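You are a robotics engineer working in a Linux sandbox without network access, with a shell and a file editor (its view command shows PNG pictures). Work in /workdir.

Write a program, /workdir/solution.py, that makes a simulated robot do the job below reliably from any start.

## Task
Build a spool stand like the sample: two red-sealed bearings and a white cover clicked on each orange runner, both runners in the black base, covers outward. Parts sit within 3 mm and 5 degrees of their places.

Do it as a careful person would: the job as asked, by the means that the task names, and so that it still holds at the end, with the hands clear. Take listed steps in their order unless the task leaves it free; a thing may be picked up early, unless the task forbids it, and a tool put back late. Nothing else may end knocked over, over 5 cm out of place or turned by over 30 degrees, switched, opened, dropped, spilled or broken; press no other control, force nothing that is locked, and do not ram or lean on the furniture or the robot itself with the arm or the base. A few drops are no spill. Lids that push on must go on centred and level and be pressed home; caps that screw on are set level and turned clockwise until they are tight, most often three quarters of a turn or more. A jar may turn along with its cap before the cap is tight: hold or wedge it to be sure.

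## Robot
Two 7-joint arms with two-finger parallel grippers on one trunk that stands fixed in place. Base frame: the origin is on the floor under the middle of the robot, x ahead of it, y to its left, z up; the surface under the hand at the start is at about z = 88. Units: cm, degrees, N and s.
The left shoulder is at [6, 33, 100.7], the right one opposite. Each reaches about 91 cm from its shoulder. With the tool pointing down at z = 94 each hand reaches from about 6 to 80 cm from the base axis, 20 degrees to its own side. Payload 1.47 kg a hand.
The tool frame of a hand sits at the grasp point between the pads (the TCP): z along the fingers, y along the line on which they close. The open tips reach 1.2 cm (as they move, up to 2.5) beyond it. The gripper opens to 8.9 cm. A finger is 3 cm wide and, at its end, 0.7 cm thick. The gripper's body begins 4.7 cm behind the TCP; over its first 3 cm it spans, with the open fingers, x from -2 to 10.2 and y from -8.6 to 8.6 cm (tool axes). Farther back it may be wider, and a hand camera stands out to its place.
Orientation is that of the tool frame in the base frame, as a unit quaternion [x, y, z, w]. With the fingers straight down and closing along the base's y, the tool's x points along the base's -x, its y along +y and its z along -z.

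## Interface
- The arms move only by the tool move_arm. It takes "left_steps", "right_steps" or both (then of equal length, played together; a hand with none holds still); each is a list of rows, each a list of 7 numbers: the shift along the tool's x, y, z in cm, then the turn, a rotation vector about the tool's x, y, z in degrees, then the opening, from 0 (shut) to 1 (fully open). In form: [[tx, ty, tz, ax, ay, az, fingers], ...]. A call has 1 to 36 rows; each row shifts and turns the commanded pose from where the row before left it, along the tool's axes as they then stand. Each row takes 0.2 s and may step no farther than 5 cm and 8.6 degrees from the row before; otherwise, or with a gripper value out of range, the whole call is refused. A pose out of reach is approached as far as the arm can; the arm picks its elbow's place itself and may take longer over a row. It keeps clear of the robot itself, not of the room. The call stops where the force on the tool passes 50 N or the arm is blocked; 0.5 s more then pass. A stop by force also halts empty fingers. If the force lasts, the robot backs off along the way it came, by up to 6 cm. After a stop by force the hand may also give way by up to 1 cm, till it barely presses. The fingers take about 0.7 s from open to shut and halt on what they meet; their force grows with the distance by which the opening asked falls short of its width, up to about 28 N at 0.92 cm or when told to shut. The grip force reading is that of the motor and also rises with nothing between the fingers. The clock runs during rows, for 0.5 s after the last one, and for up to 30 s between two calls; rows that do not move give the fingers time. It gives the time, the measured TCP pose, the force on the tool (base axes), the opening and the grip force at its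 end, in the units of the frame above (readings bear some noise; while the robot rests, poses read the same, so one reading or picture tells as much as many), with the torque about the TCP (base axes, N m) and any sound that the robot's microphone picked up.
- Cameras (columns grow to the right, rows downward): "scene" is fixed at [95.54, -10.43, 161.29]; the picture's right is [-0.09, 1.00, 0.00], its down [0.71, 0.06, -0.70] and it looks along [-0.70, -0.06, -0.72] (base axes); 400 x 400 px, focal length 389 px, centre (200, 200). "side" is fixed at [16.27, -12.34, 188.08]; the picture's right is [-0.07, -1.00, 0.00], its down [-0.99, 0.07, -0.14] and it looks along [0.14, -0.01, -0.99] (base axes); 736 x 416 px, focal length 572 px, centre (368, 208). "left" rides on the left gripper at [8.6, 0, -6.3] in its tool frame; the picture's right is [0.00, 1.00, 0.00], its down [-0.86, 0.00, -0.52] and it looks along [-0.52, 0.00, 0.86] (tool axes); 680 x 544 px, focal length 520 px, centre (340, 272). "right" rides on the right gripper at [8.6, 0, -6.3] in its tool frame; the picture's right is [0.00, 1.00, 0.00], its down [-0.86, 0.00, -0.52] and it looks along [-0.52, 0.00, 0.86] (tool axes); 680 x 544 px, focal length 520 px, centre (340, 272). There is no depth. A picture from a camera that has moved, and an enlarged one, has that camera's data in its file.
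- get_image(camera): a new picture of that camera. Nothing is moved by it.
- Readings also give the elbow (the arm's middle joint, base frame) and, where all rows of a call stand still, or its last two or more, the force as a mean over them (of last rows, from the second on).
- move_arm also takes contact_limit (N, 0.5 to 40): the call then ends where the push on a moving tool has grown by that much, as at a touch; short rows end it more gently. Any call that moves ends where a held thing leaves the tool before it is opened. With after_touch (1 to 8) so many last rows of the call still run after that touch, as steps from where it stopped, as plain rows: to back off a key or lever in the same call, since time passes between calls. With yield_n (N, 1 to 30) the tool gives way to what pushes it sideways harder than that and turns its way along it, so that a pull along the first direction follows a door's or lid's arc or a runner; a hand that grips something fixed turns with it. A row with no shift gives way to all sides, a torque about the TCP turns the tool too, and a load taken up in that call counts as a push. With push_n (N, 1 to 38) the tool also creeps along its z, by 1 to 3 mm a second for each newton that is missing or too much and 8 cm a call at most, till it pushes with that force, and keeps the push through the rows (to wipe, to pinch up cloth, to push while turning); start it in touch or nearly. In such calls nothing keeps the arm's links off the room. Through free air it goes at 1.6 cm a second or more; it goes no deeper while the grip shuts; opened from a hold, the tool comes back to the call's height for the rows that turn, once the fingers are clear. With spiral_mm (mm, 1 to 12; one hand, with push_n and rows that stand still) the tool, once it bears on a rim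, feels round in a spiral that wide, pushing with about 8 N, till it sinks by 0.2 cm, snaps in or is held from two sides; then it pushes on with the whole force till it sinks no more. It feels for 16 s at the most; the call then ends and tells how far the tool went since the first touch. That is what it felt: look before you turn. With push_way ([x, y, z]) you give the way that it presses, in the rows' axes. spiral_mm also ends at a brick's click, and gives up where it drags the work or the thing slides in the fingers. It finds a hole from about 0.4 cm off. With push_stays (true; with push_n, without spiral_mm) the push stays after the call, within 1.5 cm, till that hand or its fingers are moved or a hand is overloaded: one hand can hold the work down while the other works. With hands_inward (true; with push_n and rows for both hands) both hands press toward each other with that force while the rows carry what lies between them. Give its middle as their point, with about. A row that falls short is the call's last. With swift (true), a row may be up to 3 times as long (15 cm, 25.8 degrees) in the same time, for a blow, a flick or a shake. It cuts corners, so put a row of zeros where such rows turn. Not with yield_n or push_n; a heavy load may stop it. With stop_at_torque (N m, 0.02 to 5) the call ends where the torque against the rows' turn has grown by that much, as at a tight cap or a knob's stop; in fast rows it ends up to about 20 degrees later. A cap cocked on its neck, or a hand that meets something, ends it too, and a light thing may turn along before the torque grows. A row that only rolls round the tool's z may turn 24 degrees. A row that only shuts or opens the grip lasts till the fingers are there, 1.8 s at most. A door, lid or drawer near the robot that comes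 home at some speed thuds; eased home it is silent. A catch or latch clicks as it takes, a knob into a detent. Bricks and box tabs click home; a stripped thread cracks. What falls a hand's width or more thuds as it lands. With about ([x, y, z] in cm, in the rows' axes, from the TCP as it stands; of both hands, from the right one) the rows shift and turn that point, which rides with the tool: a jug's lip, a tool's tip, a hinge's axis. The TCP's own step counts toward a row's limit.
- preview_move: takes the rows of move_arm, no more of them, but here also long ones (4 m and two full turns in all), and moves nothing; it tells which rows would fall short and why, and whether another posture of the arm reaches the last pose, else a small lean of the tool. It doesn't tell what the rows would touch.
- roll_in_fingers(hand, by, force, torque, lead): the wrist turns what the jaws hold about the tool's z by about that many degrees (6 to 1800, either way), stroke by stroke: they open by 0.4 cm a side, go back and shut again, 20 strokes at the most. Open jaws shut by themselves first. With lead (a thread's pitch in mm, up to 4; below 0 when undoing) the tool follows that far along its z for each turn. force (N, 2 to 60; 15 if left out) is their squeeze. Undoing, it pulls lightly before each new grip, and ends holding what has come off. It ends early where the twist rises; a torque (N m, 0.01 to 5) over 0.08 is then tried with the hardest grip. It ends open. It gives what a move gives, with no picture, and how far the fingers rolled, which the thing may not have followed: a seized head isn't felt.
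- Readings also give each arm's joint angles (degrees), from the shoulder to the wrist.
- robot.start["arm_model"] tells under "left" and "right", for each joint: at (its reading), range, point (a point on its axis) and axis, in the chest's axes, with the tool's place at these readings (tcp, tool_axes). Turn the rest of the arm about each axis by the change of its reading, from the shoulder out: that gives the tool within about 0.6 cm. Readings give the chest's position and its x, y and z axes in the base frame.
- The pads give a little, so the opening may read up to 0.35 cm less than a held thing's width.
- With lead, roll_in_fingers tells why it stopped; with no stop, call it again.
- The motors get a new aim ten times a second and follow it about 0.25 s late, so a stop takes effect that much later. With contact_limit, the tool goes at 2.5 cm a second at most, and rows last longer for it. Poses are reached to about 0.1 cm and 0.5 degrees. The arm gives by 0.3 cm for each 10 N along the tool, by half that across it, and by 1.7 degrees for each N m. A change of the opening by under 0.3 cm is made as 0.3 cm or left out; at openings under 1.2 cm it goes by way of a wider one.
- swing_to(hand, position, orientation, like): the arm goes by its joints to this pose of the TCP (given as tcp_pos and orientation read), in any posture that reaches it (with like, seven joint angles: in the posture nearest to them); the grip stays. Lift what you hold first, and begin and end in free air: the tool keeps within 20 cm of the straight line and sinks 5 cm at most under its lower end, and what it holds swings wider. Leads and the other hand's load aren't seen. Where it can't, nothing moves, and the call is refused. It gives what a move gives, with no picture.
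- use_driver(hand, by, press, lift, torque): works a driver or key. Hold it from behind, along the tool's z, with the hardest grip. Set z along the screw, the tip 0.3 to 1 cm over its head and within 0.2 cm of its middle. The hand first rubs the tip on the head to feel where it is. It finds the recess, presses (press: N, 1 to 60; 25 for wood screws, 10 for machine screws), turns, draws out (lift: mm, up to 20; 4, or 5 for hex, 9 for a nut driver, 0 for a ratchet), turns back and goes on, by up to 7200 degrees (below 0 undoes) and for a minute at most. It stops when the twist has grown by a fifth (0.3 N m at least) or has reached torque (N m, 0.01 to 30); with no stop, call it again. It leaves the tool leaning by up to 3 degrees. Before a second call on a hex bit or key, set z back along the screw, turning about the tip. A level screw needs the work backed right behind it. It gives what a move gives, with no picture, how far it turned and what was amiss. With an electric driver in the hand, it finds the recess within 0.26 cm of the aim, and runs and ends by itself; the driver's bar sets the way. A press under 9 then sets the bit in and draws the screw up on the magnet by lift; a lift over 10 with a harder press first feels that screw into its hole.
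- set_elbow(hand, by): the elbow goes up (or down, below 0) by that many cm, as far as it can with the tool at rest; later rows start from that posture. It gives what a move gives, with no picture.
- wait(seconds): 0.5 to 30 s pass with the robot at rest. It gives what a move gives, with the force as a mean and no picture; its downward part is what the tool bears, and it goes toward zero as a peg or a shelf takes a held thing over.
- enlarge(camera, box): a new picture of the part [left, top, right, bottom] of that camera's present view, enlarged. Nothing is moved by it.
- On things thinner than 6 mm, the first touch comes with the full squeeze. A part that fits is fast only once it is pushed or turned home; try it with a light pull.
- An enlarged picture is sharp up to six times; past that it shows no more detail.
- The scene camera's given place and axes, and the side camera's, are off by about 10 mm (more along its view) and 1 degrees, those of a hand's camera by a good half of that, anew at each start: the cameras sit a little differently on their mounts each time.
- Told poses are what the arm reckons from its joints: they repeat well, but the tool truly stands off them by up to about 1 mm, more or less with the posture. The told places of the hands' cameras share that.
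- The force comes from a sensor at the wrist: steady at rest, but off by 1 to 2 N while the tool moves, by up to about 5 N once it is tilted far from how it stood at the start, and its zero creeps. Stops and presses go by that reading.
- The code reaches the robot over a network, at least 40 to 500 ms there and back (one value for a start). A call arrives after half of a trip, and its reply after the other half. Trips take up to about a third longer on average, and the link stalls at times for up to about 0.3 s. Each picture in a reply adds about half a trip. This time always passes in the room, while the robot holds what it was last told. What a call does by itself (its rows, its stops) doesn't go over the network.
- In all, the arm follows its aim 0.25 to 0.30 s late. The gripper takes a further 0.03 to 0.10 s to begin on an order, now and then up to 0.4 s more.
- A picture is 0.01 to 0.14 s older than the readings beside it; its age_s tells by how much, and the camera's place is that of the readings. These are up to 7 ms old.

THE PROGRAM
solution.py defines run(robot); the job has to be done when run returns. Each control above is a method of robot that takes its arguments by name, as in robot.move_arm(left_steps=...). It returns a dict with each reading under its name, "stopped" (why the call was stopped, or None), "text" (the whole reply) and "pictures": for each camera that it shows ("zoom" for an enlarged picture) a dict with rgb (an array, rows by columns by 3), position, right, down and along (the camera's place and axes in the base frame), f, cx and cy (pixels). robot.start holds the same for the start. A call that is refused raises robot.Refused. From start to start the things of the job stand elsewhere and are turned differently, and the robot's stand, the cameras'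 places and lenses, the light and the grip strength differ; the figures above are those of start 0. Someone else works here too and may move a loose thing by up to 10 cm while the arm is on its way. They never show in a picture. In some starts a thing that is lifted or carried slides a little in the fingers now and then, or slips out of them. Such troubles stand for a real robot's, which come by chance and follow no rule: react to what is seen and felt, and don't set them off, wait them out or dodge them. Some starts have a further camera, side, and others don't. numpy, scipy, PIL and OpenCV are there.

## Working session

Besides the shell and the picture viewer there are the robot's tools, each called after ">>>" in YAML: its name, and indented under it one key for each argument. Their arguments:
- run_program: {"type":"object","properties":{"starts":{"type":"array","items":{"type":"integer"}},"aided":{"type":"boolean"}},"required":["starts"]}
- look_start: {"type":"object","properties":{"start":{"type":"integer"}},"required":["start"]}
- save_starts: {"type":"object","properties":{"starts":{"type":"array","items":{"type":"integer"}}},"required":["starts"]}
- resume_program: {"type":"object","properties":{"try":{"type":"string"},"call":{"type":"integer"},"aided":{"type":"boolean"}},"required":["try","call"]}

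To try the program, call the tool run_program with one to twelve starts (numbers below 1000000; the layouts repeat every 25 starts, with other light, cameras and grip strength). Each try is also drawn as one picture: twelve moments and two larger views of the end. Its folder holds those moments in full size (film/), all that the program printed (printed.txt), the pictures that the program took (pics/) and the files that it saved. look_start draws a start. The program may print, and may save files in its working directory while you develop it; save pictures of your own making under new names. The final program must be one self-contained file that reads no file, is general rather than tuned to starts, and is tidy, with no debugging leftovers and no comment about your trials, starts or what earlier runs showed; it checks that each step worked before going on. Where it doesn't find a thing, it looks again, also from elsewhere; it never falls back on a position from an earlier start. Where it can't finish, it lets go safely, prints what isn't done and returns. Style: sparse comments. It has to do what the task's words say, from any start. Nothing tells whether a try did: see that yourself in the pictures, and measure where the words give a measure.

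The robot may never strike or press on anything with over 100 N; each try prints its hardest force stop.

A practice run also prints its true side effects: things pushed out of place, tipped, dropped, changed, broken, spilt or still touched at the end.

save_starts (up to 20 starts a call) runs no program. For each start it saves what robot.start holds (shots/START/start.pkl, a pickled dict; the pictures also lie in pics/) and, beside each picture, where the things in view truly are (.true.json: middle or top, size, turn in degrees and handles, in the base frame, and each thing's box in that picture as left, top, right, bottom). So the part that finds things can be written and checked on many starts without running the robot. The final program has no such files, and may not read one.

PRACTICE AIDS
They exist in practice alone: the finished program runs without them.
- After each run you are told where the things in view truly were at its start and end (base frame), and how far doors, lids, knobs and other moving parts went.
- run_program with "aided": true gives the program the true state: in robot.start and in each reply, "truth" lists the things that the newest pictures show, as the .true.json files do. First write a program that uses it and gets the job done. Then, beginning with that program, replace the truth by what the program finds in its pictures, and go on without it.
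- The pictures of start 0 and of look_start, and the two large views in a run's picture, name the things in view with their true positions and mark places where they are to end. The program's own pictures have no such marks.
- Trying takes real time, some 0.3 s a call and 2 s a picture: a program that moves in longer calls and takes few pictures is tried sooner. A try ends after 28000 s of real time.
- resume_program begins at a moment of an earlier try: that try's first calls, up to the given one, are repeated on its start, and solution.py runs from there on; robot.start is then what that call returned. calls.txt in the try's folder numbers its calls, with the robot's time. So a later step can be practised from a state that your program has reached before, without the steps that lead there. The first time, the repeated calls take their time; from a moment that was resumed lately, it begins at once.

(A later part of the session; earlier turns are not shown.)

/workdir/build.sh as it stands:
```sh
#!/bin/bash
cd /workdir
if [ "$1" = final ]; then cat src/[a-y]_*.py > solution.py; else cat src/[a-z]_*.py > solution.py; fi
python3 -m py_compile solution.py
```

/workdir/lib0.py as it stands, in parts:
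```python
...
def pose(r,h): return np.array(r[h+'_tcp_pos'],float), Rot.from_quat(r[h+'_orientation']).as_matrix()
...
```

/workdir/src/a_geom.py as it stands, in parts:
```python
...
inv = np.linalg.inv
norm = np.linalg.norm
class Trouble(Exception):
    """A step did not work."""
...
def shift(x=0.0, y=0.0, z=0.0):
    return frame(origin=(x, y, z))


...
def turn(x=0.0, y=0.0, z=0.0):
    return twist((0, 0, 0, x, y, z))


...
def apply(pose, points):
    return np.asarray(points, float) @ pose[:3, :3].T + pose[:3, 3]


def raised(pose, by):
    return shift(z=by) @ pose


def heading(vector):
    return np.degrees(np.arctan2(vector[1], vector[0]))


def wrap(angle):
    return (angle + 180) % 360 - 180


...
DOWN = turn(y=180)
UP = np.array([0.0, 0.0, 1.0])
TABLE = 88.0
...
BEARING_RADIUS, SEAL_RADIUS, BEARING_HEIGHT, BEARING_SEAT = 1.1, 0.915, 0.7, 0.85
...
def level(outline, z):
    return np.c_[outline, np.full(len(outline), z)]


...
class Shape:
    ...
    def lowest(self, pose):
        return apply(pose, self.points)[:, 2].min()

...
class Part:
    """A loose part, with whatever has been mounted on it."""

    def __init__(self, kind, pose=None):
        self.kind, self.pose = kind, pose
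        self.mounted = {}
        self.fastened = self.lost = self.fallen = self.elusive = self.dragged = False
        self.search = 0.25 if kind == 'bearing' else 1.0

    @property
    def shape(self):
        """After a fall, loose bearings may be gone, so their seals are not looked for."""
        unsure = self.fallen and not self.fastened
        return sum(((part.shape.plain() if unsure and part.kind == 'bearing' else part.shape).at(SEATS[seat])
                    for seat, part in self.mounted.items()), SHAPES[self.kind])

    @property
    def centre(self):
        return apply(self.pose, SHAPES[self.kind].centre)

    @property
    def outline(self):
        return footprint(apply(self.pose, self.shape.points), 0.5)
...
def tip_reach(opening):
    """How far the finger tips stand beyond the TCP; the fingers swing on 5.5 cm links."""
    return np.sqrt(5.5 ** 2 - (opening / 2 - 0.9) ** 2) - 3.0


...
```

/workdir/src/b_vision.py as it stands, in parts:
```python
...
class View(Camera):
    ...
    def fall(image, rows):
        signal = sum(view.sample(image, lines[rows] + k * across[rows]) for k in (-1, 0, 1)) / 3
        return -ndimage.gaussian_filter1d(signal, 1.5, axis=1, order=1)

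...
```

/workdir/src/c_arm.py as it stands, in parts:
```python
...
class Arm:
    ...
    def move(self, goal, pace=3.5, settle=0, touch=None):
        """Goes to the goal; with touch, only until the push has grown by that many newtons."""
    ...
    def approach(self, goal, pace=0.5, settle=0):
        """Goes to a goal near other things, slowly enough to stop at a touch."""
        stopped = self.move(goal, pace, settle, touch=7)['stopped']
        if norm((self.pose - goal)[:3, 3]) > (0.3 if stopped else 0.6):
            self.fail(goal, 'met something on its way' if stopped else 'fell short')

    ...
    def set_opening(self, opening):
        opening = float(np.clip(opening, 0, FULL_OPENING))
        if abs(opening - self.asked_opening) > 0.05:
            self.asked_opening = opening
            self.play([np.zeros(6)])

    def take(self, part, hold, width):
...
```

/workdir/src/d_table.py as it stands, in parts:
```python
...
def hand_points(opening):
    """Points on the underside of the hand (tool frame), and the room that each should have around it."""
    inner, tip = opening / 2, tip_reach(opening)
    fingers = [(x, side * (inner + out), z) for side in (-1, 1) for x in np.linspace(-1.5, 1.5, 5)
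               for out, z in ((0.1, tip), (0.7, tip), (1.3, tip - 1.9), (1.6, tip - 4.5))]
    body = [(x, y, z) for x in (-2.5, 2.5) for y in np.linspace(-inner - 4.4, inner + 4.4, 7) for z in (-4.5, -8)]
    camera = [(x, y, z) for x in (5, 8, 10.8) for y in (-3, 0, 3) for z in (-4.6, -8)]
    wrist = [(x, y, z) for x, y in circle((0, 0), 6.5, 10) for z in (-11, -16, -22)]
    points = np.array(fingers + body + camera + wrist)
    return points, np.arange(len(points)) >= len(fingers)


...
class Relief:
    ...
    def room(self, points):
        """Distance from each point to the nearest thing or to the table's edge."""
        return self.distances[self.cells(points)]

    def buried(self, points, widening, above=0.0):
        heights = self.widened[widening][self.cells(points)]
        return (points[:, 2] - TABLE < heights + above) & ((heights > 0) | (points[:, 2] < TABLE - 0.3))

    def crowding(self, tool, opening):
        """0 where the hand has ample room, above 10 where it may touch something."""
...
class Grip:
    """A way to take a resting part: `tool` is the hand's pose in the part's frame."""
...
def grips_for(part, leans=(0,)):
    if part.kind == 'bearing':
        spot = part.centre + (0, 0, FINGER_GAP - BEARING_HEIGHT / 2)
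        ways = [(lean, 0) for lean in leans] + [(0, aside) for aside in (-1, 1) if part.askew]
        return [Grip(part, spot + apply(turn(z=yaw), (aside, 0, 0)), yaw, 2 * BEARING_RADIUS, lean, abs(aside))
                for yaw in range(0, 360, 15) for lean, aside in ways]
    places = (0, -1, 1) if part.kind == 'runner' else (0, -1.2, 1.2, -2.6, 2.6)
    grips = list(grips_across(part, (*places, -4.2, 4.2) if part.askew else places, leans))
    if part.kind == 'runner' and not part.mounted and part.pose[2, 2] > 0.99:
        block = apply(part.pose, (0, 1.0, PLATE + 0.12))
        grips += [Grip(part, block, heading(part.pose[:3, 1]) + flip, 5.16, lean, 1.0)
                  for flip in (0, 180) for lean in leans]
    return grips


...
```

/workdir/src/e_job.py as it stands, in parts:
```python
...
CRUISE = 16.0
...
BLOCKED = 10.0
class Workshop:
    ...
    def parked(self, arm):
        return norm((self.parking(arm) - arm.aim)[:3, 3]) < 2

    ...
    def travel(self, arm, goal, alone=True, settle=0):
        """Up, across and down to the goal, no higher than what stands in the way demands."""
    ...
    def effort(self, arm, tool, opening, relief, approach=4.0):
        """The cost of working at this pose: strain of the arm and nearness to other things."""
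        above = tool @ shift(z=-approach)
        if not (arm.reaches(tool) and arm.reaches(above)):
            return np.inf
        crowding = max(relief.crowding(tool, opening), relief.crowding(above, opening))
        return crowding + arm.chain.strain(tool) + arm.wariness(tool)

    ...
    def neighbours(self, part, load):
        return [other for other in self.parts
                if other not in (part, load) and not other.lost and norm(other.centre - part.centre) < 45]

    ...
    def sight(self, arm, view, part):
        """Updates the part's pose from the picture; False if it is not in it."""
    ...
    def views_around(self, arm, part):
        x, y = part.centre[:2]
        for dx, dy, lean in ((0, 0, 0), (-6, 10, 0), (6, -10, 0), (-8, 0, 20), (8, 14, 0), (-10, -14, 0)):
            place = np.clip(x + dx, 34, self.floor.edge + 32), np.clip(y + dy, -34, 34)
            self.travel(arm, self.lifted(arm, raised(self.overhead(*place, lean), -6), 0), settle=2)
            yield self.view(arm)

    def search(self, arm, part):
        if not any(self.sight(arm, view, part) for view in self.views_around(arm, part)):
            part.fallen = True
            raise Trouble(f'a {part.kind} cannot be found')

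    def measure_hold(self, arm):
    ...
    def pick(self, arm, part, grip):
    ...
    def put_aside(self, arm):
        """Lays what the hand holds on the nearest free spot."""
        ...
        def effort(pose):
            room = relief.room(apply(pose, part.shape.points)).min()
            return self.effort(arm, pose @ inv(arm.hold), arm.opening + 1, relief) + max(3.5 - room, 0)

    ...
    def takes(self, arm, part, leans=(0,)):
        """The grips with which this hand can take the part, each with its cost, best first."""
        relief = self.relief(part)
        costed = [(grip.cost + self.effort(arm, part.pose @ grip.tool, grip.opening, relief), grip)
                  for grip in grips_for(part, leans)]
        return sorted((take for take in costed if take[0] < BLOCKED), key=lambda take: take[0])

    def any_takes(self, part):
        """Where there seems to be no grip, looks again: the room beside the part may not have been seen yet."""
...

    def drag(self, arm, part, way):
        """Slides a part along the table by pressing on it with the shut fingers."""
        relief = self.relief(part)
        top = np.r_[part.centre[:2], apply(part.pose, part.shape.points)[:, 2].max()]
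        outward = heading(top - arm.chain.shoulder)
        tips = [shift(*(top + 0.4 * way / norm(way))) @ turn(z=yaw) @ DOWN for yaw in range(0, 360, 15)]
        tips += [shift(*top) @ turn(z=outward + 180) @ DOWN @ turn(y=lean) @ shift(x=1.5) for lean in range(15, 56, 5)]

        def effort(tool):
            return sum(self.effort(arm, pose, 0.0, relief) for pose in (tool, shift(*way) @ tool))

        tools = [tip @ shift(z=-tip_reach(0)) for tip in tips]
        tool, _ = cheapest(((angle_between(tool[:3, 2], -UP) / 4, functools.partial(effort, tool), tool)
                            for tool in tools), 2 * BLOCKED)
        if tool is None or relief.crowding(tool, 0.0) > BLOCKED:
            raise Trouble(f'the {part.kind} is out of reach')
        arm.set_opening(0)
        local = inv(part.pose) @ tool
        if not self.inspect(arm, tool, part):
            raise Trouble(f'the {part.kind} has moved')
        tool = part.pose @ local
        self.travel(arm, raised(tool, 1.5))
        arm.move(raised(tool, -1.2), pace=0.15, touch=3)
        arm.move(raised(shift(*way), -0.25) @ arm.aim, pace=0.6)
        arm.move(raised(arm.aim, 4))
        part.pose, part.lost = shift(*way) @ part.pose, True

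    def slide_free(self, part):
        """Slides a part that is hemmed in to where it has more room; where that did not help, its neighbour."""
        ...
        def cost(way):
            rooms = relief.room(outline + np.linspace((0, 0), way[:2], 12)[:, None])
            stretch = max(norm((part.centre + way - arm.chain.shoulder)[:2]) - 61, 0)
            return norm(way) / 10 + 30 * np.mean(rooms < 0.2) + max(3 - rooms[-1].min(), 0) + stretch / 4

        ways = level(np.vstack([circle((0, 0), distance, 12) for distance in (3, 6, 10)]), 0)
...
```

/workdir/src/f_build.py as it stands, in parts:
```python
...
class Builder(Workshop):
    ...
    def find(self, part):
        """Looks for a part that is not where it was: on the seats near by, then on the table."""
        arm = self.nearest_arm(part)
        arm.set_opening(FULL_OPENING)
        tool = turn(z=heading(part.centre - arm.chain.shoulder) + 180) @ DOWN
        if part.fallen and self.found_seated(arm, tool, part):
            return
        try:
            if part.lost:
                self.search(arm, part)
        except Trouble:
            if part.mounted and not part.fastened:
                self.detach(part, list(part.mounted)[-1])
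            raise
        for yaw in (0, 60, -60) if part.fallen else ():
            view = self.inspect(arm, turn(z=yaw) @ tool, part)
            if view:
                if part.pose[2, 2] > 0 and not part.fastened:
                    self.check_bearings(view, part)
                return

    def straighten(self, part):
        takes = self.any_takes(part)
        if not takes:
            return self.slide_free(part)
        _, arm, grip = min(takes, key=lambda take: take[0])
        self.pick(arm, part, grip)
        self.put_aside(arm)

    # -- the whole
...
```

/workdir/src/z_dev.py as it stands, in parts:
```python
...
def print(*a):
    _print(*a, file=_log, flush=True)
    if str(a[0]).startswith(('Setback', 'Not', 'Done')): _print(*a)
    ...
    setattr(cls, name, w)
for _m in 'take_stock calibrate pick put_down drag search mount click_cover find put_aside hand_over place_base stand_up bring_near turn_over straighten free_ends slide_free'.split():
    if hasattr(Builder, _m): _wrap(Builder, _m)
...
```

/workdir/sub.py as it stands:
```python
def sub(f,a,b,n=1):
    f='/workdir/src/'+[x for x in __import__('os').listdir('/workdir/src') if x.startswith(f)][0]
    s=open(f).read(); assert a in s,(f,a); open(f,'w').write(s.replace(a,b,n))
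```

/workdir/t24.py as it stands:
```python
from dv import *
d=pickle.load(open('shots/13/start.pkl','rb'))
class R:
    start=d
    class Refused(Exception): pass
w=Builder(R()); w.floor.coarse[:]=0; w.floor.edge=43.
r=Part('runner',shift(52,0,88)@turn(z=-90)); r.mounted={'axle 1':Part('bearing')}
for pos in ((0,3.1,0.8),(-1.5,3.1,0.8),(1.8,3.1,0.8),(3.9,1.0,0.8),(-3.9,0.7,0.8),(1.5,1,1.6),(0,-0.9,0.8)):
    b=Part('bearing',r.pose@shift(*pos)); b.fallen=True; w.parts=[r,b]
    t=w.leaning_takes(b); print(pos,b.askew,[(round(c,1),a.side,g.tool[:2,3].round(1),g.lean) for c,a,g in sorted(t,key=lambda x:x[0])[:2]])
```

```bash
cd /workdir && python3 - <<'EOF'
from sub import sub
sub('a', """        self.fastened = self.lost = self.fallen = self.elusive = self.dragged = False
""", """        self.fastened = self.lost = self.fallen = self.elusive = self.dragged = False
        self.searches = 0
""")
sub('a', '''    @property
    def pieces(self):''', '''    @property
    def on_rim(self):
        return self.kind == 'bearing' and self.pose[2, 2] < 0.6

    @property
    def pieces(self):''')
sub('e', '''    def search(self, arm, part):
        if not any(self.sight(arm, view, part) for view in self.views_around(arm, part)):
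            part.fallen = True
            raise Trouble(f'a {part.kind} cannot be found')
''', '''    def slanting_views(self, arm, part):
        """Views in which a bearing on its rim would show its seal; each search takes them somewhere else."""
        relief, outward = self.relief(), heading(part.centre - arm.chain.shoulder)
        place = part.centre + apply(turn(z=100 * part.searches), (12 * (part.searches % 3 > 0), 0, 0))
        for yaw in np.array([-130, -70, -10, 50, 110]) + part.searches * 23 % 60:
            tool = shift(*place[:2], TABLE + CRUISE) @ turn(z=outward + 180 + yaw) @ DOWN @ shift(x=11)
            if self.effort(arm, tool, arm.opening, relief, 0) < BLOCKED:
                self.travel(arm, tool, settle=2)
                yield self.view(arm)

    def search(self, arm, part):
        slanting = self.slanting_views(arm, part) if part.kind == 'bearing' and part.fallen else ()
        for view in itertools.chain(self.views_around(arm, part), slanting):
            if self.sight(arm, view, part):
                part.searches = 0
                for other in self.parts:
                    if other.lost and not other.fallen:
                        self.sight(arm, view, other)
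                return
        part.fallen, part.searches = True, part.searches + 1
        raise Trouble(f'a {part.kind} cannot be found')
''')
sub('e', '''        relief = self.relief(part)
        costed = [(grip.cost + self.effort(arm, part.pose @ grip.tool, grip.opening, relief), grip)
                  for grip in grips_for(part, leans)]
        return sorted''', '''        def cost(grip):
            tool = part.pose @ grip.tool
            closing = relief.crowding(tool, grip.width) if part.askew and part.kind == 'bearing' else 0
            return grip.cost + self.effort(arm, tool, grip.opening, relief) + closing

        relief = self.relief(part)
        costed = [(cost(grip), grip) for grip in grips_for(part, leans)]
        return sorted''')
sub('e', '''    def drag(self, arm, part, way):''', '''    def topple(self, part):
        """Tips over a bearing that stands on its rim, by brushing across its top."""
        relief, options = self.relief(part), []
        for arm, side, flip, rise in itertools.product(self.arms, (-90, 90), (0, 180), (0.55, 0.8)):
            top = shift(*part.centre + rise * UP) @ turn(z=heading(part.pose[:3, 2]) + side)
            stroke = [top @ shift(y=y, z=tip_reach(0)) @ turn(z=flip) @ DOWN for y in (-2.0, -0.8, 0.4)]
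            cost = max(self.effort(arm, tool, 0.0, relief) for tool in stroke) + self.parked(arm) + rise
            options.append((cost + max(3 - relief.room(apply(top, (0, 2.5, 0))), 0), arm, stroke))
        cost, arm, stroke = min(options, key=lambda option: option[0])
        if cost > BLOCKED:
            return self.slide_free(part)
        arm.set_opening(0)
        self.travel(arm, raised(stroke[0], 2.5))
        part.fall()
        arm.approach(stroke[0])
        arm.move(stroke[-1], pace=0.3, touch=4)
        arm.move(raised(arm.aim, 4))

    def drag(self, arm, part, way):''')
sub('e', '''            rooms = relief.room(outline + np.linspace((0, 0), way[:2], 12)[:, None])
            stretch = max(norm((part.centre + way - arm.chain.shoulder)[:2]) - 61, 0)
            return norm(way) / 10 + 30 * np.mean(rooms < 0.2) + max(3 - rooms[-1].min(), 0) + stretch / 4
''', '''            swept = outline + np.linspace((0, 0), way[:2], 12)[:, None]
            rooms = relief.room(swept)
            blocked = relief.buried(level(np.vstack(swept), part.shape.lowest(part.pose) + 0.4), 0).mean()
            stretch = max(norm((part.centre + way - arm.chain.shoulder)[:2]) - 61, 0)
            return norm(way) / 10 + 30 * (np.mean(rooms < 0.2) + 2 * blocked) + max(3 - rooms[-1].min(), 0) + stretch / 4
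''')
sub('d', "for side in (-1, 1) for x in np.linspace(-1.5, 1.5, 5)", "for side in (-1, 1) for x in np.linspace(-1.5, 1.5, 7)")
sub('d', """        return [Grip(part, spot + apply(turn(z=yaw), (aside, 0, 0)), yaw, 2 * BEARING_RADIUS, lean, abs(aside))
                for yaw in range(0, 360, 15) for lean, aside in ways]
""", """        return [Grip(part, apply(shift(*spot) @ turn(z=yaw), (aside, 0, 0)), yaw, 2 * BEARING_RADIUS, lean,
                     abs(aside) + 5 * abs(turn(z=yaw)[:3, 1] @ part.pose[:3, 2]))
                for yaw in range(0, 360, 15) for lean, aside in ways]
""")
sub('f', '''        for yaw in (0, 60, -60) if part.fallen else ():
            view''', '''        yaws = [wrap(2 * (heading(part.pose[:3, 2]) - heading(tool[:3, 0]))) / 2] if part.on_rim else [0, 60, -60]
        for yaw in yaws if part.fallen else ():
            view''')
sub('f', '''        takes = self.any_takes(part)
        if not takes:
            return self.slide_free(part)
        _, arm, grip = min(takes, key=lambda take: take[0])
        self.pick(arm, part, grip)
        self.put_aside(arm)
''', '''        """Gets a part that has come down askew to lie flat; what it touches may shift in doing so."""
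        touched = [other for other in self.neighbours(part, None) if cdist(part.outline, other.outline).min() < 1]
        takes = [] if part.on_rim else self.any_takes(part)
        cost, arm, grip = min(takes, key=lambda take: take[0], default=(np.inf, None, None))
        try:
            if part.on_rim:
                self.topple(part)
            elif cost > (4 if part.kind == 'bearing' and not part.dragged else BLOCKED):
                self.slide_free(part)
            else:
                self.pick(arm, part, grip)
                self.put_aside(arm)
        finally:
            for other in touched:
                other.lost = True
''')
sub('z', "straighten free_ends", "straighten topple free_ends")
EOF
./build.sh; cat >> t24.py <<'EOF'
w.drag=lambda arm,part,way: print('   drag',arm.side,(inv(r.pose)[:3,:3]@way).round(1))
for pos in ((0,3.1,0.8),(-1.5,3.1,0.8),(3.7,1.4,0.8),(3.9,1.0,0.8),(-3.9,0.7,0.8),(0,-0.9,0.8)):
    b=Part('bearing',r.pose@shift(*pos)); b.fallen=True; w.parts=[r,b]; print(pos); w.slide_free(b)
class Stop(Exception): pass
def tr(arm,goal,**k): print('   topple start',arm.side,(inv(r.pose)@goal)[:3,3].round(1)); raise Stop
w.travel=tr
for a in w.arms: a.set_opening=lambda o:None
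for pos,yaw in (((0,2.5,1.9),0),((3.2,2.4,1.9),90),((1.5,2.4,1.9),10),((0,7,1.1),40)):
    b=Part('bearing',r.pose@shift(*pos)@turn(z=yaw)@turn(x=90)@shift(z=-.35)); b.fallen=True; w.parts=[r,b]; print(pos,b.on_rim,b.askew)
    try: w.straighten(b)
    except Stop: pass
    r.lost=False
b.searches=0
w.travel=lambda arm,goal,**k: print(goal[:3,3].round(0),end=' '); w.view=lambda arm:None
for n in range(4): b.searches=n; list(w.slanting_views(w.arms[0],b)); print()
EOF
python3 t24.py | sed 's/np.float64//g'
```

```text
(0, 3.1, 0.8) True [((2.0), 'right', array([0., 1.]), 0), ((2.0), 'left', array([0., 1.]), 0)]
(-1.5, 3.1, 0.8) True []
(1.8, 3.1, 0.8) True []
(3.9, 1.0, 0.8) True []
(-3.9, 0.7, 0.8) True []
(1.5, 1, 1.6) True [((0.5), 'left', array([0., 0.]), 0), ((0.6), 'left', array([ 0., -0.]), 0)]
(0, -0.9, 0.8) True [((2.0), 'right', array([-0., -1.]), 0), ((2.0), 'left', array([-0., -1.]), 0)]
(0, 3.1, 0.8)
   drag left [-5.   8.7  0. ]
(-1.5, 3.1, 0.8)
   drag left [-5.   8.7  0. ]
(3.7, 1.4, 0.8)
   drag right [ 8.7 -5.   0. ]
(3.9, 1.0, 0.8)
   drag right [ 8.7 -5.   0. ]
(-3.9, 0.7, 0.8)
   drag left [-10.   0.   0.]
(0, -0.9, 0.8)
   drag left [-5.2 -3.   0. ]
(0, 2.5, 1.9) True True
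   topple start left [0.  0.5 7.4]
(3.2, 2.4, 1.9) True True
   topple start right [5.2 2.4 7.4]
(1.5, 2.4, 1.9) True True
   topple start left [1.8 0.4 7.4]
(0, 7, 1.1) True True
   topple start left [1.3 5.5 6.6]
[ 49.  -3. 104.] [ 61.  11. 104.] 
[ 49.   5. 104.] [ 59.   1. 104.] [ 65.  19. 104.] [ 55.  23. 104.] 
[ 43. -14. 104.] [ 59.  -3. 104.] [ 53.   6. 104.] 
[ 49.  -5. 104.] [ 60.  11. 104.] 
```

```bash
cd /workdir; ls; wc -l src/*.py solution.py; cat build.sh; awk 'length>120 {print FILENAME": "FNR}' src/[a-f]_*.py
```

```text
__pycache__
build.sh
dv.py
e1.py
e2.py
e3.py
e4.py
e5.py
e6.py
lg.sh
lib0.py
lib1.py
mont.py
pics
rp.py
runs
shots
show.py
solution.py
solution_dev.py
src
src_bak013
src_bak014
src_bak015
src_bak019
src_bak020
src_bak021
src_bak026
st.sh
start0
sub.py
t.py
t10.py
t11.py
t12.py
t13.py
t14.py
t15.py
t16.py
t17.py
t18.py
t19.py
t2.py
t20.py
t21.py
t22.py
t23.py
t24.py
t25.py
t3.py
t4.py
t5.py
t6.py
t7.py
t8.py
t9.py
v
   267 src/a_geom.py
   388 src/b_vision.py
   325 src/c_arm.py
   179 src/d_table.py
   562 src/e_job.py
   468 src/f_build.py
   137 src/z_dev.py
  2326 solution.py
  4652 total
#!/bin/bash
cd /workdir
if [ "$1" = final ]; then cat src/[a-y]_*.py > solution.py; else cat src/[a-z]_*.py > solution.py; fi
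python3 -m py_compile solution.py
src/e_job.py: 557
```

```bash
cd /workdir; cat src/f_build.py
```

```text
ENGAGEMENT = {'bearing': PEG_TOP - BEARING_SEAT, 'cover': PEG_TOP - COVER_SEAT, 'runner': TONGUE}
SEATS_FOR = {'bearing': ('axle 1', 'axle 2'), 'cover': ('cover',), 'runner': ('slot 1', 'slot 2'), 'base': ()}
NUDGES = [[(0, 0), *circle((0, 0), radius, 8)[first::2]] for radius, first in ((0.13, 0), (0.2, 1), (0.25, 0))]
SEATED = (0.15, 0.15, 0.15, 1.5, 1.5, 1.5)
EXTRA_CARRY = 3.0
PATIENCE = 50


def seat_tools(seat):
    """Poses of the hand, in the runner's frame, that bring a bearing or the cover to its seat."""
    if seat == 'cover':
        height = COVER_SEAT + FINGER_GAP + tip_reach(WIDTH)
        return [shift(0, WIDTH / 2, height) @ turn(z=flip) @ DOWN for flip in (0, 180)]
    above, side = raised(SEATS[seat], FINGER_GAP + tip_reach(2 * BEARING_RADIUS)), np.sign(SEATS[seat][0, 3])
    return [above @ turn(z=side * slant + flip) @ DOWN for slant in (22, 40) for flip in (0, 180)]


def empty_seats(holder):
    seats = SEATS_FOR['runner'] if holder.kind == 'base' else SEATS_FOR['bearing'] + SEATS_FOR['cover']
    return [seat for seat in seats if seat not in holder.mounted]


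def joints_made(part):
    return part.fastened + sum(1 + joints_made(item) for item in part.mounted.values())


class Builder(Workshop):
    """The steps of the assembly."""

    @property
    def base(self):
        return self.all('base')[0]

    @property
    def taker(self):
        """The hand that sets the runners into the base."""
        return self.nearest_arm(self.base)

    # -- where the work is done

    def seat_effort(self, arm, pose, seat, relief):
        opening = 4.8 if seat == 'cover' else 3.2
        return min(self.effort(arm, pose @ tool, opening, relief) for tool in seat_tools(seat))

    def cover_effort(self, arm, runner, grip):
        return self.effort(arm, runner.pose @ SEATS['cover'] @ grip.tool, grip.opening, self.relief(runner))

    def place_runner(self, runner):
        """Carries a runner to a better spot if that saves trouble later."""
        giver, ends = self.other(self.taker), end_grips(runner)
        stock = {kind: sorted(self.all(kind), key=lambda part: norm(part.centre - runner.centre))
                 for kind in ('bearing', 'cover')}
        hands = {'cover': self.arms}
        for seat in empty_seats(runner):
            item = stock['cover' if seat == 'cover' else 'bearing'].pop(0)
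            hands[seat] = [arm for arm in self.arms if self.takes(arm, item)] or self.arms

        def suits(pose, relief):
            cost = min(EXTRA_CARRY, *(self.effort(giver, pose @ grip.tool, grip.opening, relief) for grip in ends))
            for seat, able in hands.items():
                cost += min(self.seat_effort(arm, pose, seat, relief) + EXTRA_CARRY * (arm not in able)
                            for arm in self.arms)
            return cost

        staying = suits(runner.pose, self.relief(runner))
        points = apply(runner.pose, runner.shape.points)
        if self.reserved and Relief(self.floor, self.reserved).room(points).min() < 0.5:
            staying += 2 * EXTRA_CARRY
        worth_it = staying > (BLOCKED + EXTRA_CARRY if runner.mounted else EXTRA_CARRY)
        return worth_it and self.relocate(runner, self.arms, suits, staying - 1.0)

    def base_effort(self, pose, relief):
        edges = [edge_grip(0, flip) for flip in (0, 180)]
        return max(min(self.effort(self.taker, pose @ SEATS[slot] @ edge, 3.4, relief) for edge in edges)
                   for slot in empty_seats(self.base))

    def base_lanes(self):
        """Ways along which the base could be slid into reach, each with the shape that it would sweep."""
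        base, shoulder = self.base, self.taker.chain.shoulder
        for swerve in (0, -20, 20, -40, 40):
            step = apply(turn(z=heading(shoulder - base.centre) + swerve), (1, 0, 0))
            for distance in range(2, 32):
                if norm((base.centre + distance * step - shoulder)[:2]) < 64:
                    points = apply(base.pose, SHAPES['base'].points)
                    yield distance * step, Shape([('black', np.vstack([points, points + distance * step]))])
                    break

    def place_base(self):
        base = self.base
        if self.relocate(base, [self.taker], self.base_effort, BLOCKED):
            return
        if self.base_effort(base.pose, Relief(self.floor, [])) < np.inf:
            return self.slide_free(base)
        relief = self.relief(base)
        way, _ = max(self.base_lanes(), key=lambda lane: min(relief.room(footprint(lane[1].points, 0.5)).min(), 1.5))
        self.drag(self.taker, base, way)

    def bring_near(self, arm, items, runner):
        """Carries one of the items to where this hand can take it for the runner."""
        def suits(pose, relief):
            return min((self.effort(arm, pose @ grip.tool, grip.opening, relief) for grip in grips), default=np.inf)

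        items = sorted(items, key=lambda item: norm(item.centre - runner.centre))
        for item in items:
            grips = grips_for(item)[::4] if item.kind == 'bearing' else [
                grip for grip in grips_for(item)[:6] if self.cover_effort(arm, runner, grip) < BLOCKED]
            if self.relocate(item, [arm], suits):
                return
        self.slide_free(items[0])

    # -- mounting

    def attach(self, holder, seat, item):
        self.parts.remove(item)
        holder.mounted[seat], item.lost = item, False

    def detach(self, holder, seat):
        item = holder.mounted.pop(seat)
        item.pose = holder.pose @ SEATS[seat]
        item.lost = item.fallen = True
        self.parts.append(item)

    def sits(self, view, holder, seat, item):
        """Whether the picture shows the item on this seat; None where the seat is out of sight."""
        around = Part(holder.kind)
        around.mounted = {name: other for name, other in holder.mounted.items() if name != seat}
        view, place, shape = view.behind([around.shape.at(holder.pose)]), holder.pose @ SEATS[seat], item.shape
        for search in (0.1, 0.25):
            fit = Fit(view, shape, place, item.limited(SEATED), search=search)
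            off = inv(place) @ fit.pose
            if fit.score > 0.45 and norm(apply(off, shape.centre) - shape.centre) < 0.3 and norm(rotvec(off)) < 5:
                return True
        return False if view.share_seen(shape, place) > 0.6 else None

    def confirm(self, arm, holder, seat):
        item = holder.mounted[seat]
        for _ in range(2):
            view = self.inspect(arm, arm.aim, holder)
            if view and self.sits(view, holder, seat, item):
                return
        self.detach(holder, seat)
        raise Trouble(f'a {item.kind} does not sit where it should')

    def aim_at(self, arm, holder, tool):
        """Measures the holder for the hand's pose `tool` in its frame, following it if it has moved."""
        for _ in range(3):
            view = self.inspect(arm, holder.pose @ tool, holder)
            if view:
                break
            if self.effort(arm, holder.pose @ tool, arm.opening + 0.8, self.relief(holder, arm.load)) > BLOCKED:
                raise Trouble(f'the {holder.kind} has moved out of reach')
        else:
            raise Trouble(f'the {holder.kind} cannot be made out')
        self.check_bearings(view, holder)

    def check_bearings(self, view, holder):
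        for seat, item in list(holder.mounted.items()):
            if item.kind == 'bearing' and self.sits(view, holder, seat, item) is False:
                self.detach(holder, seat)
                raise Trouble('a bearing has left its axle')

    def mount(self, arm, holder, seat, spin=0):
        """Lowers the held part onto its seat, and lets go once it is down."""
        part, place = arm.load, SEATS[seat] @ turn(z=spin)
        engagement = ENGAGEMENT[part.kind]

        def tool(above, nudge=(0, 0)):
            return raised(holder.pose @ shift(*nudge) @ place, above) @ inv(arm.hold)

        def feel_in(nudges):
            """The gap that is left once the part has found its way in, or None."""
            for nudge in nudges:
                arm.move_exactly(tool(engagement + 0.2, nudge))
                arm.move(tool(-0.5, nudge), pace=0.15, touch=8)
                gap = (arm.pose - tool(0))[2, 3]
                if self.link.snapped or -0.3 < gap < engagement - 0.27:
                    return gap
                arm.move(raised(arm.aim, 0.5))
                if abs(gap - engagement) > 0.35:
                    break
            return None

        self.link.snapped = False
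        for nudges in NUDGES + NUDGES[:1]:
            self.aim_at(arm, holder, place @ inv(arm.hold))
            self.measure_hold(arm)
            try:
                self.travel(arm, tool(engagement + 0.9), settle=2)
            except Hindered:
                arm.move(self.lifted(arm, arm.aim, arm.aim[2, 3] + 3))
                continue
            self.measure_hold(arm)
            gap = feel_in(nudges)
            if gap is not None:
                break
            arm.move(raised(arm.aim, 2))
        else:
            arm.fail(tool(0), f'cannot get the {part.kind} onto its seat')
        if part.kind == 'runner' or gap > 0.2:
            arm.move(raised(arm.aim, -1.2), pace=0.15, touch=14)
        arm.release(0.7)
        self.attach(holder, seat, part)
        arm.move(self.lifted(arm, arm.aim, arm.aim[2, 3] + 4.5))
        self.confirm(arm, holder, seat)

    def fit_out(self, runner, seat):
        """Puts a bearing or a cover on the runner, or brings one a step nearer to that."""
        relief = self.relief(runner)
        efforts = {arm: self.seat_effort(arm, runner.pose, seat, relief) for arm in self.arms}
        able = [arm for arm in self.arms if efforts[arm] < BLOCKED]
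        if not able:
            return self.slide_free(runner)
        items = self.all('cover' if seat == 'cover' else 'bearing')
        options = []
        for arm, item in itertools.product(able, items):
            way = 0.5 * self.parked(arm) + norm(item.centre - runner.centre) / 30
            for cost, grip in self.takes(arm, item):
                seating = self.cover_effort(arm, runner, grip) if seat == 'cover' else efforts[arm]
                if seating < BLOCKED:
                    options.append((cost + way + seating, arm, item, grip))
        if not options:
            return self.bring_near(min(able, key=efforts.get), items, runner)
        _, arm, item, grip = min(options, key=lambda option: option[0])
        self.pick(arm, item, grip)
        spin, relief = 0, self.relief(runner, item)
        if item.kind == 'bearing':
            tool = min(seat_tools(seat), key=lambda tool: self.effort(arm, runner.pose @ tool, 3.2, relief))
            spin = heading(tool[:3, 0]) - heading(inv(arm.hold)[:3, 0])
        self.mount(arm, runner, seat, spin)

    def click_cover(self, runner):
        """Presses on the cover's rib with the shut fingers until it snaps."""
        relief = self.relief(runner)
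        tools = [shift(0, 2.15, THICKNESS + tip_reach(0)) @ turn(z=yaw) @ DOWN for yaw in (0, 180, 90, -90)]
        arm, tool = min(itertools.product(self.arms, tools), key=lambda way: (
            self.effort(way[0], runner.pose @ way[1], 0.0, relief) + norm(runner.pose @ way[1] - way[0].aim) / 20))
        for pace in (0.15, 0.15, 0.3):
            if self.link.snapped:
                break
            self.aim_at(arm, runner, tool)
            arm.set_opening(0)
            self.travel(arm, raised(runner.pose @ tool, 1.0))
            if arm.move(raised(arm.aim, -1.6), pace=0.15, touch=4)['stopped']:
                arm.press(pace)
            arm.move(raised(runner.pose @ tool, 3))
        if not self.link.snapped:
            self.detach(runner, 'cover')
            self.parts[-1].lost = False
            raise Trouble('a cover does not snap on')
        runner.fastened = True
        self.inspect(arm, arm.aim, runner)

    # -- from hand to hand

    def best_meeting(self, part, arm, grip, edge):
        """A pose of the part in the air, and its cost, for this arm's grip and the other one's grip on the edge.

        The part is rolled so that each hand leans to its own side.
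        """
        relief = self.relief(part)
        edge_up = np.array([0, -arm.sign, 1]) / np.sqrt(2)
        face_up = -np.sign(grip.tool[2, 2]) * np.array([0, arm.sign, 1]) / np.sqrt(2)
        rolled = frame(np.column_stack([np.cross(edge_up, face_up), edge_up, face_up]))

        def rest(pose):
            return (self.effort(arm, pose @ grip.tool, grip.opening, relief)
                    + self.effort(self.other(arm), pose @ edge, 4.5, relief))

        options = []
        for x, y in itertools.product(np.arange(max(self.floor.edge + 10, 42), 64, 4), range(-16, 13, 4)):
            for swing in (0, -25, 25, -45, 45):
                cost = abs(swing) / 60 + abs(y + 2) / 20 + abs(x - 52) / 25 + max(7 - relief.room((x, y)), 0) / 5
                pose = shift(x, y, TABLE + 7.5) @ turn(z=swing) @ rolled
                options.append((cost, functools.partial(rest, pose), pose))
        return cheapest(options, BLOCKED, 120)

    def hand_over(self, giver, taker, meeting, grip, width):
        part = giver.load
        self.measure_hold(giver)
        self.travel(giver, meeting @ inv(giver.hold), settle=2)
        self.measure_hold(giver)
        taker.set_opening(width + 2.0)
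        self.travel(taker, part.pose @ grip @ shift(z=-8), alone=False, settle=2)
        try:
            giver.check_load()
            self.measure_hold(giver)
            fit = best_fit(self.view(taker), part.shape, [part.pose], (0.3, 0.3, 0.3, 0.5, 0.5, 0.5), search=0.5)
            tool = (fit.pose if fit.score > 0.5 else part.pose) @ grip
            taker.move(tool @ shift(z=-4.5))
            taker.approach(tool, settle=1)
            taker.take(part, inv(grip), width)
        except Trouble:
            taker.back_off(8)
            raise
        giver.release(1.6)
        giver.back_off(8)
        self.park(giver)
        taker.check_load()

    def free_ends(self, part, arm):
        """Carries the part to where this hand can take it by either end."""
        ends = end_grips(part)

        def suits(pose, relief):
            efforts = [self.effort(arm, pose @ grip.tool, grip.opening, relief) for grip in ends]
            return max(min(efforts[0::2]), min(efforts[1::2]), min(efforts[:2]), min(efforts[2:]))

        if not self.relocate(part, [arm], suits):
            self.slide_free(part)

    def stand_up(self, runner):
        """Passes a finished runner to the hand that sets it upright into the base."""
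        base, taker = self.base, self.taker
        giver = self.other(taker)
        if self.base_effort(base.pose, self.relief(base)) > 2 * EXTRA_CARRY:
            return self.place_base()
        options = []
        for grip, slot, flip in itertools.product(end_grips(runner), empty_seats(base), (0, 180)):
            edge = edge_grip(-0.7 * np.sign(grip.tool[0, 3]), flip)
            cost = (self.effort(giver, runner.pose @ grip.tool, grip.opening, self.relief(runner))
                    + self.effort(taker, base.pose @ SEATS[slot] @ edge, 3.4, self.relief(runner, base)))
            meeting, more = self.best_meeting(runner, giver, grip, edge) if cost < BLOCKED else (None, 0)
            if meeting is not None:
                options.append((cost + more, grip, slot, edge, meeting))
        if not options:
            return self.free_ends(runner, giver)
        _, grip, slot, edge, meeting = min(options, key=lambda option: option[0])
        self.pick(giver, runner, grip)
        self.hand_over(giver, taker, meeting, edge, THICKNESS)
        self.mount(taker, base, slot)

    def turn_over(self, part):
        """Passes a part that lies face down to the other hand, which lays it down on its other face."""
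        options = []
        for arm, grip, flip in itertools.product(self.arms, end_grips(part), (0, 180)):
            edge = edge_grip(-0.7 * np.sign(grip.tool[0, 3]), flip, PLATE)
            cost = self.effort(arm, part.pose @ grip.tool, grip.opening, self.relief(part))
            meeting, more = self.best_meeting(part, arm, grip, edge) if cost < BLOCKED else (None, 0)
            if meeting is not None:
                options.append((cost + more, arm, grip, edge, meeting))
        if not options:
            return self.free_ends(part, self.nearest_arm(part))
        _, arm, grip, edge, meeting = min(options, key=lambda option: option[0])
        self.pick(arm, part, grip)
        self.hand_over(arm, self.other(arm), meeting, edge, PLATE)
        self.put_aside(self.other(arm))

    # -- setbacks

    def found_seated(self, arm, tool, part):
        """Looks whether a dropped part has fallen onto a seat beneath it."""
        for holder in self.all('base' if part.kind == 'runner' else 'runner'):
            seats = [seat for seat in SEATS_FOR[part.kind] if seat in empty_seats(holder)
                     and norm((apply(holder.pose @ SEATS[seat], SHAPES[part.kind].centre) - part.centre)[:2]) < 3]
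            if holder.lost or not seats:
                continue
            self.travel(arm, self.look_pose(arm, tool, holder), settle=2)
            view = self.view(arm)
            for seat in seats:
                loaded = copy.copy(holder)
                loaded.mounted = {**holder.mounted, seat: part}
                fit = best_fit(view, loaded.shape, [holder.pose], FLUSH, search=0.5)
                loaded.pose = fit.pose if fit.score > 0.6 else holder.pose
                if self.sits(view, loaded, seat, part):
                    holder.pose = loaded.pose
                    self.attach(holder, seat, part)
                    return True
            self.sight(arm, view, part)
        return False

    def find(self, part):
        """Looks for a part that is not where it was: on the seats near by, then on the table."""
        arm = self.nearest_arm(part)
        arm.set_opening(FULL_OPENING)
        tool = turn(z=heading(part.centre - arm.chain.shoulder) + 180) @ DOWN
        if part.fallen and self.found_seated(arm, tool, part):
            return
        try:
            if part.lost:
                self.search(arm, part)
        except Trouble:
            if part.mounted and not part.fastened:
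                self.detach(part, list(part.mounted)[-1])
            raise
        yaws = [wrap(2 * (heading(part.pose[:3, 2]) - heading(tool[:3, 0]))) / 2] if part.on_rim else [0, 60, -60]
        for yaw in yaws if part.fallen else ():
            view = self.inspect(arm, turn(z=yaw) @ tool, part)
            if view:
                if part.pose[2, 2] > 0 and not part.fastened:
                    self.check_bearings(view, part)
                return

    def straighten(self, part):
        """Gets a part that has come down askew to lie flat; what it touches may shift in doing so."""
        touched = [other for other in self.neighbours(part, None) if cdist(part.outline, other.outline).min() < 1]
        takes = [] if part.on_rim else self.any_takes(part)
        cost, arm, grip = min(takes, key=lambda take: take[0], default=(np.inf, None, None))
        try:
            if part.on_rim:
                self.topple(part)
            elif cost > (4 if part.kind == 'bearing' and not part.dragged else BLOCKED):
                self.slide_free(part)
            else:
                self.pick(arm, part, grip)
                self.put_aside(arm)
        finally:
            for other in touched:
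                other.lost = True

    # -- the whole

    def next_step(self):
        for arm in self.arms:
            if arm.load:
                return self.put_aside(arm)
        for part in reversed(self.parts):
            if part.askew and not part.lost:
                return self.straighten(part)
        for part in reversed(self.parts):
            if part.lost:
                return self.find(part)
        for part in self.parts:
            if part.pose[2, 2] < 0 and not part.fastened:
                return self.turn_over(part)
        runners = sorted(self.all('runner'), key=lambda runner: (-len(runner.mounted), runner.centre[0]))
        for runner in runners:
            if not runner.fastened:
                if not self.place_runner(runner):
                    seats = empty_seats(runner)
                    self.fit_out(runner, seats[0]) if seats else self.click_cover(runner)
                return
        self.reserved = []
        self.stand_up(runners[0])

    def build(self):
        self.explore()
        if self.base_effort(self.base.pose, self.relief(self.base)) == np.inf:
            self.reserved = [swept for _, swept in self.base_lanes()][:1]
        most = idle = 0
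        while self.all('runner'):
            try:
                self.next_step()
            except Trouble as trouble:
                print(f'Setback: {trouble}.')
                idle += 2
                self.retreat(far=idle > 8)
            made = sum(map(joints_made, self.parts))
            most, idle = max(most, made), 0 if made > most else idle + 1
            if idle > PATIENCE:
                raise Trouble('the work no longer gets on')

    def left_undone(self):
        if len(self.parts) + sum(map(joints_made, self.parts)) < sum(NEEDED.values()):
            return 'nothing has been assembled'
        loose = [f'{len(self.all(kind))} {kind}(s) not mounted' for kind in ENGAGEMENT if self.all(kind)]
        return ', '.join(loose + ['a cover not clicked on' for runner in self.all('runner')
                                  if 'cover' in runner.mounted and not runner.fastened])


def run(robot):
    builder = Builder(robot)
    try:
        builder.build()
    except Trouble as trouble:
        print(f'Not finished, as {trouble}: {builder.left_undone()}.')
    finally:
        for arm in sorted(builder.arms, key=lambda arm: arm.load is not None):
            builder.let_go(arm)
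```

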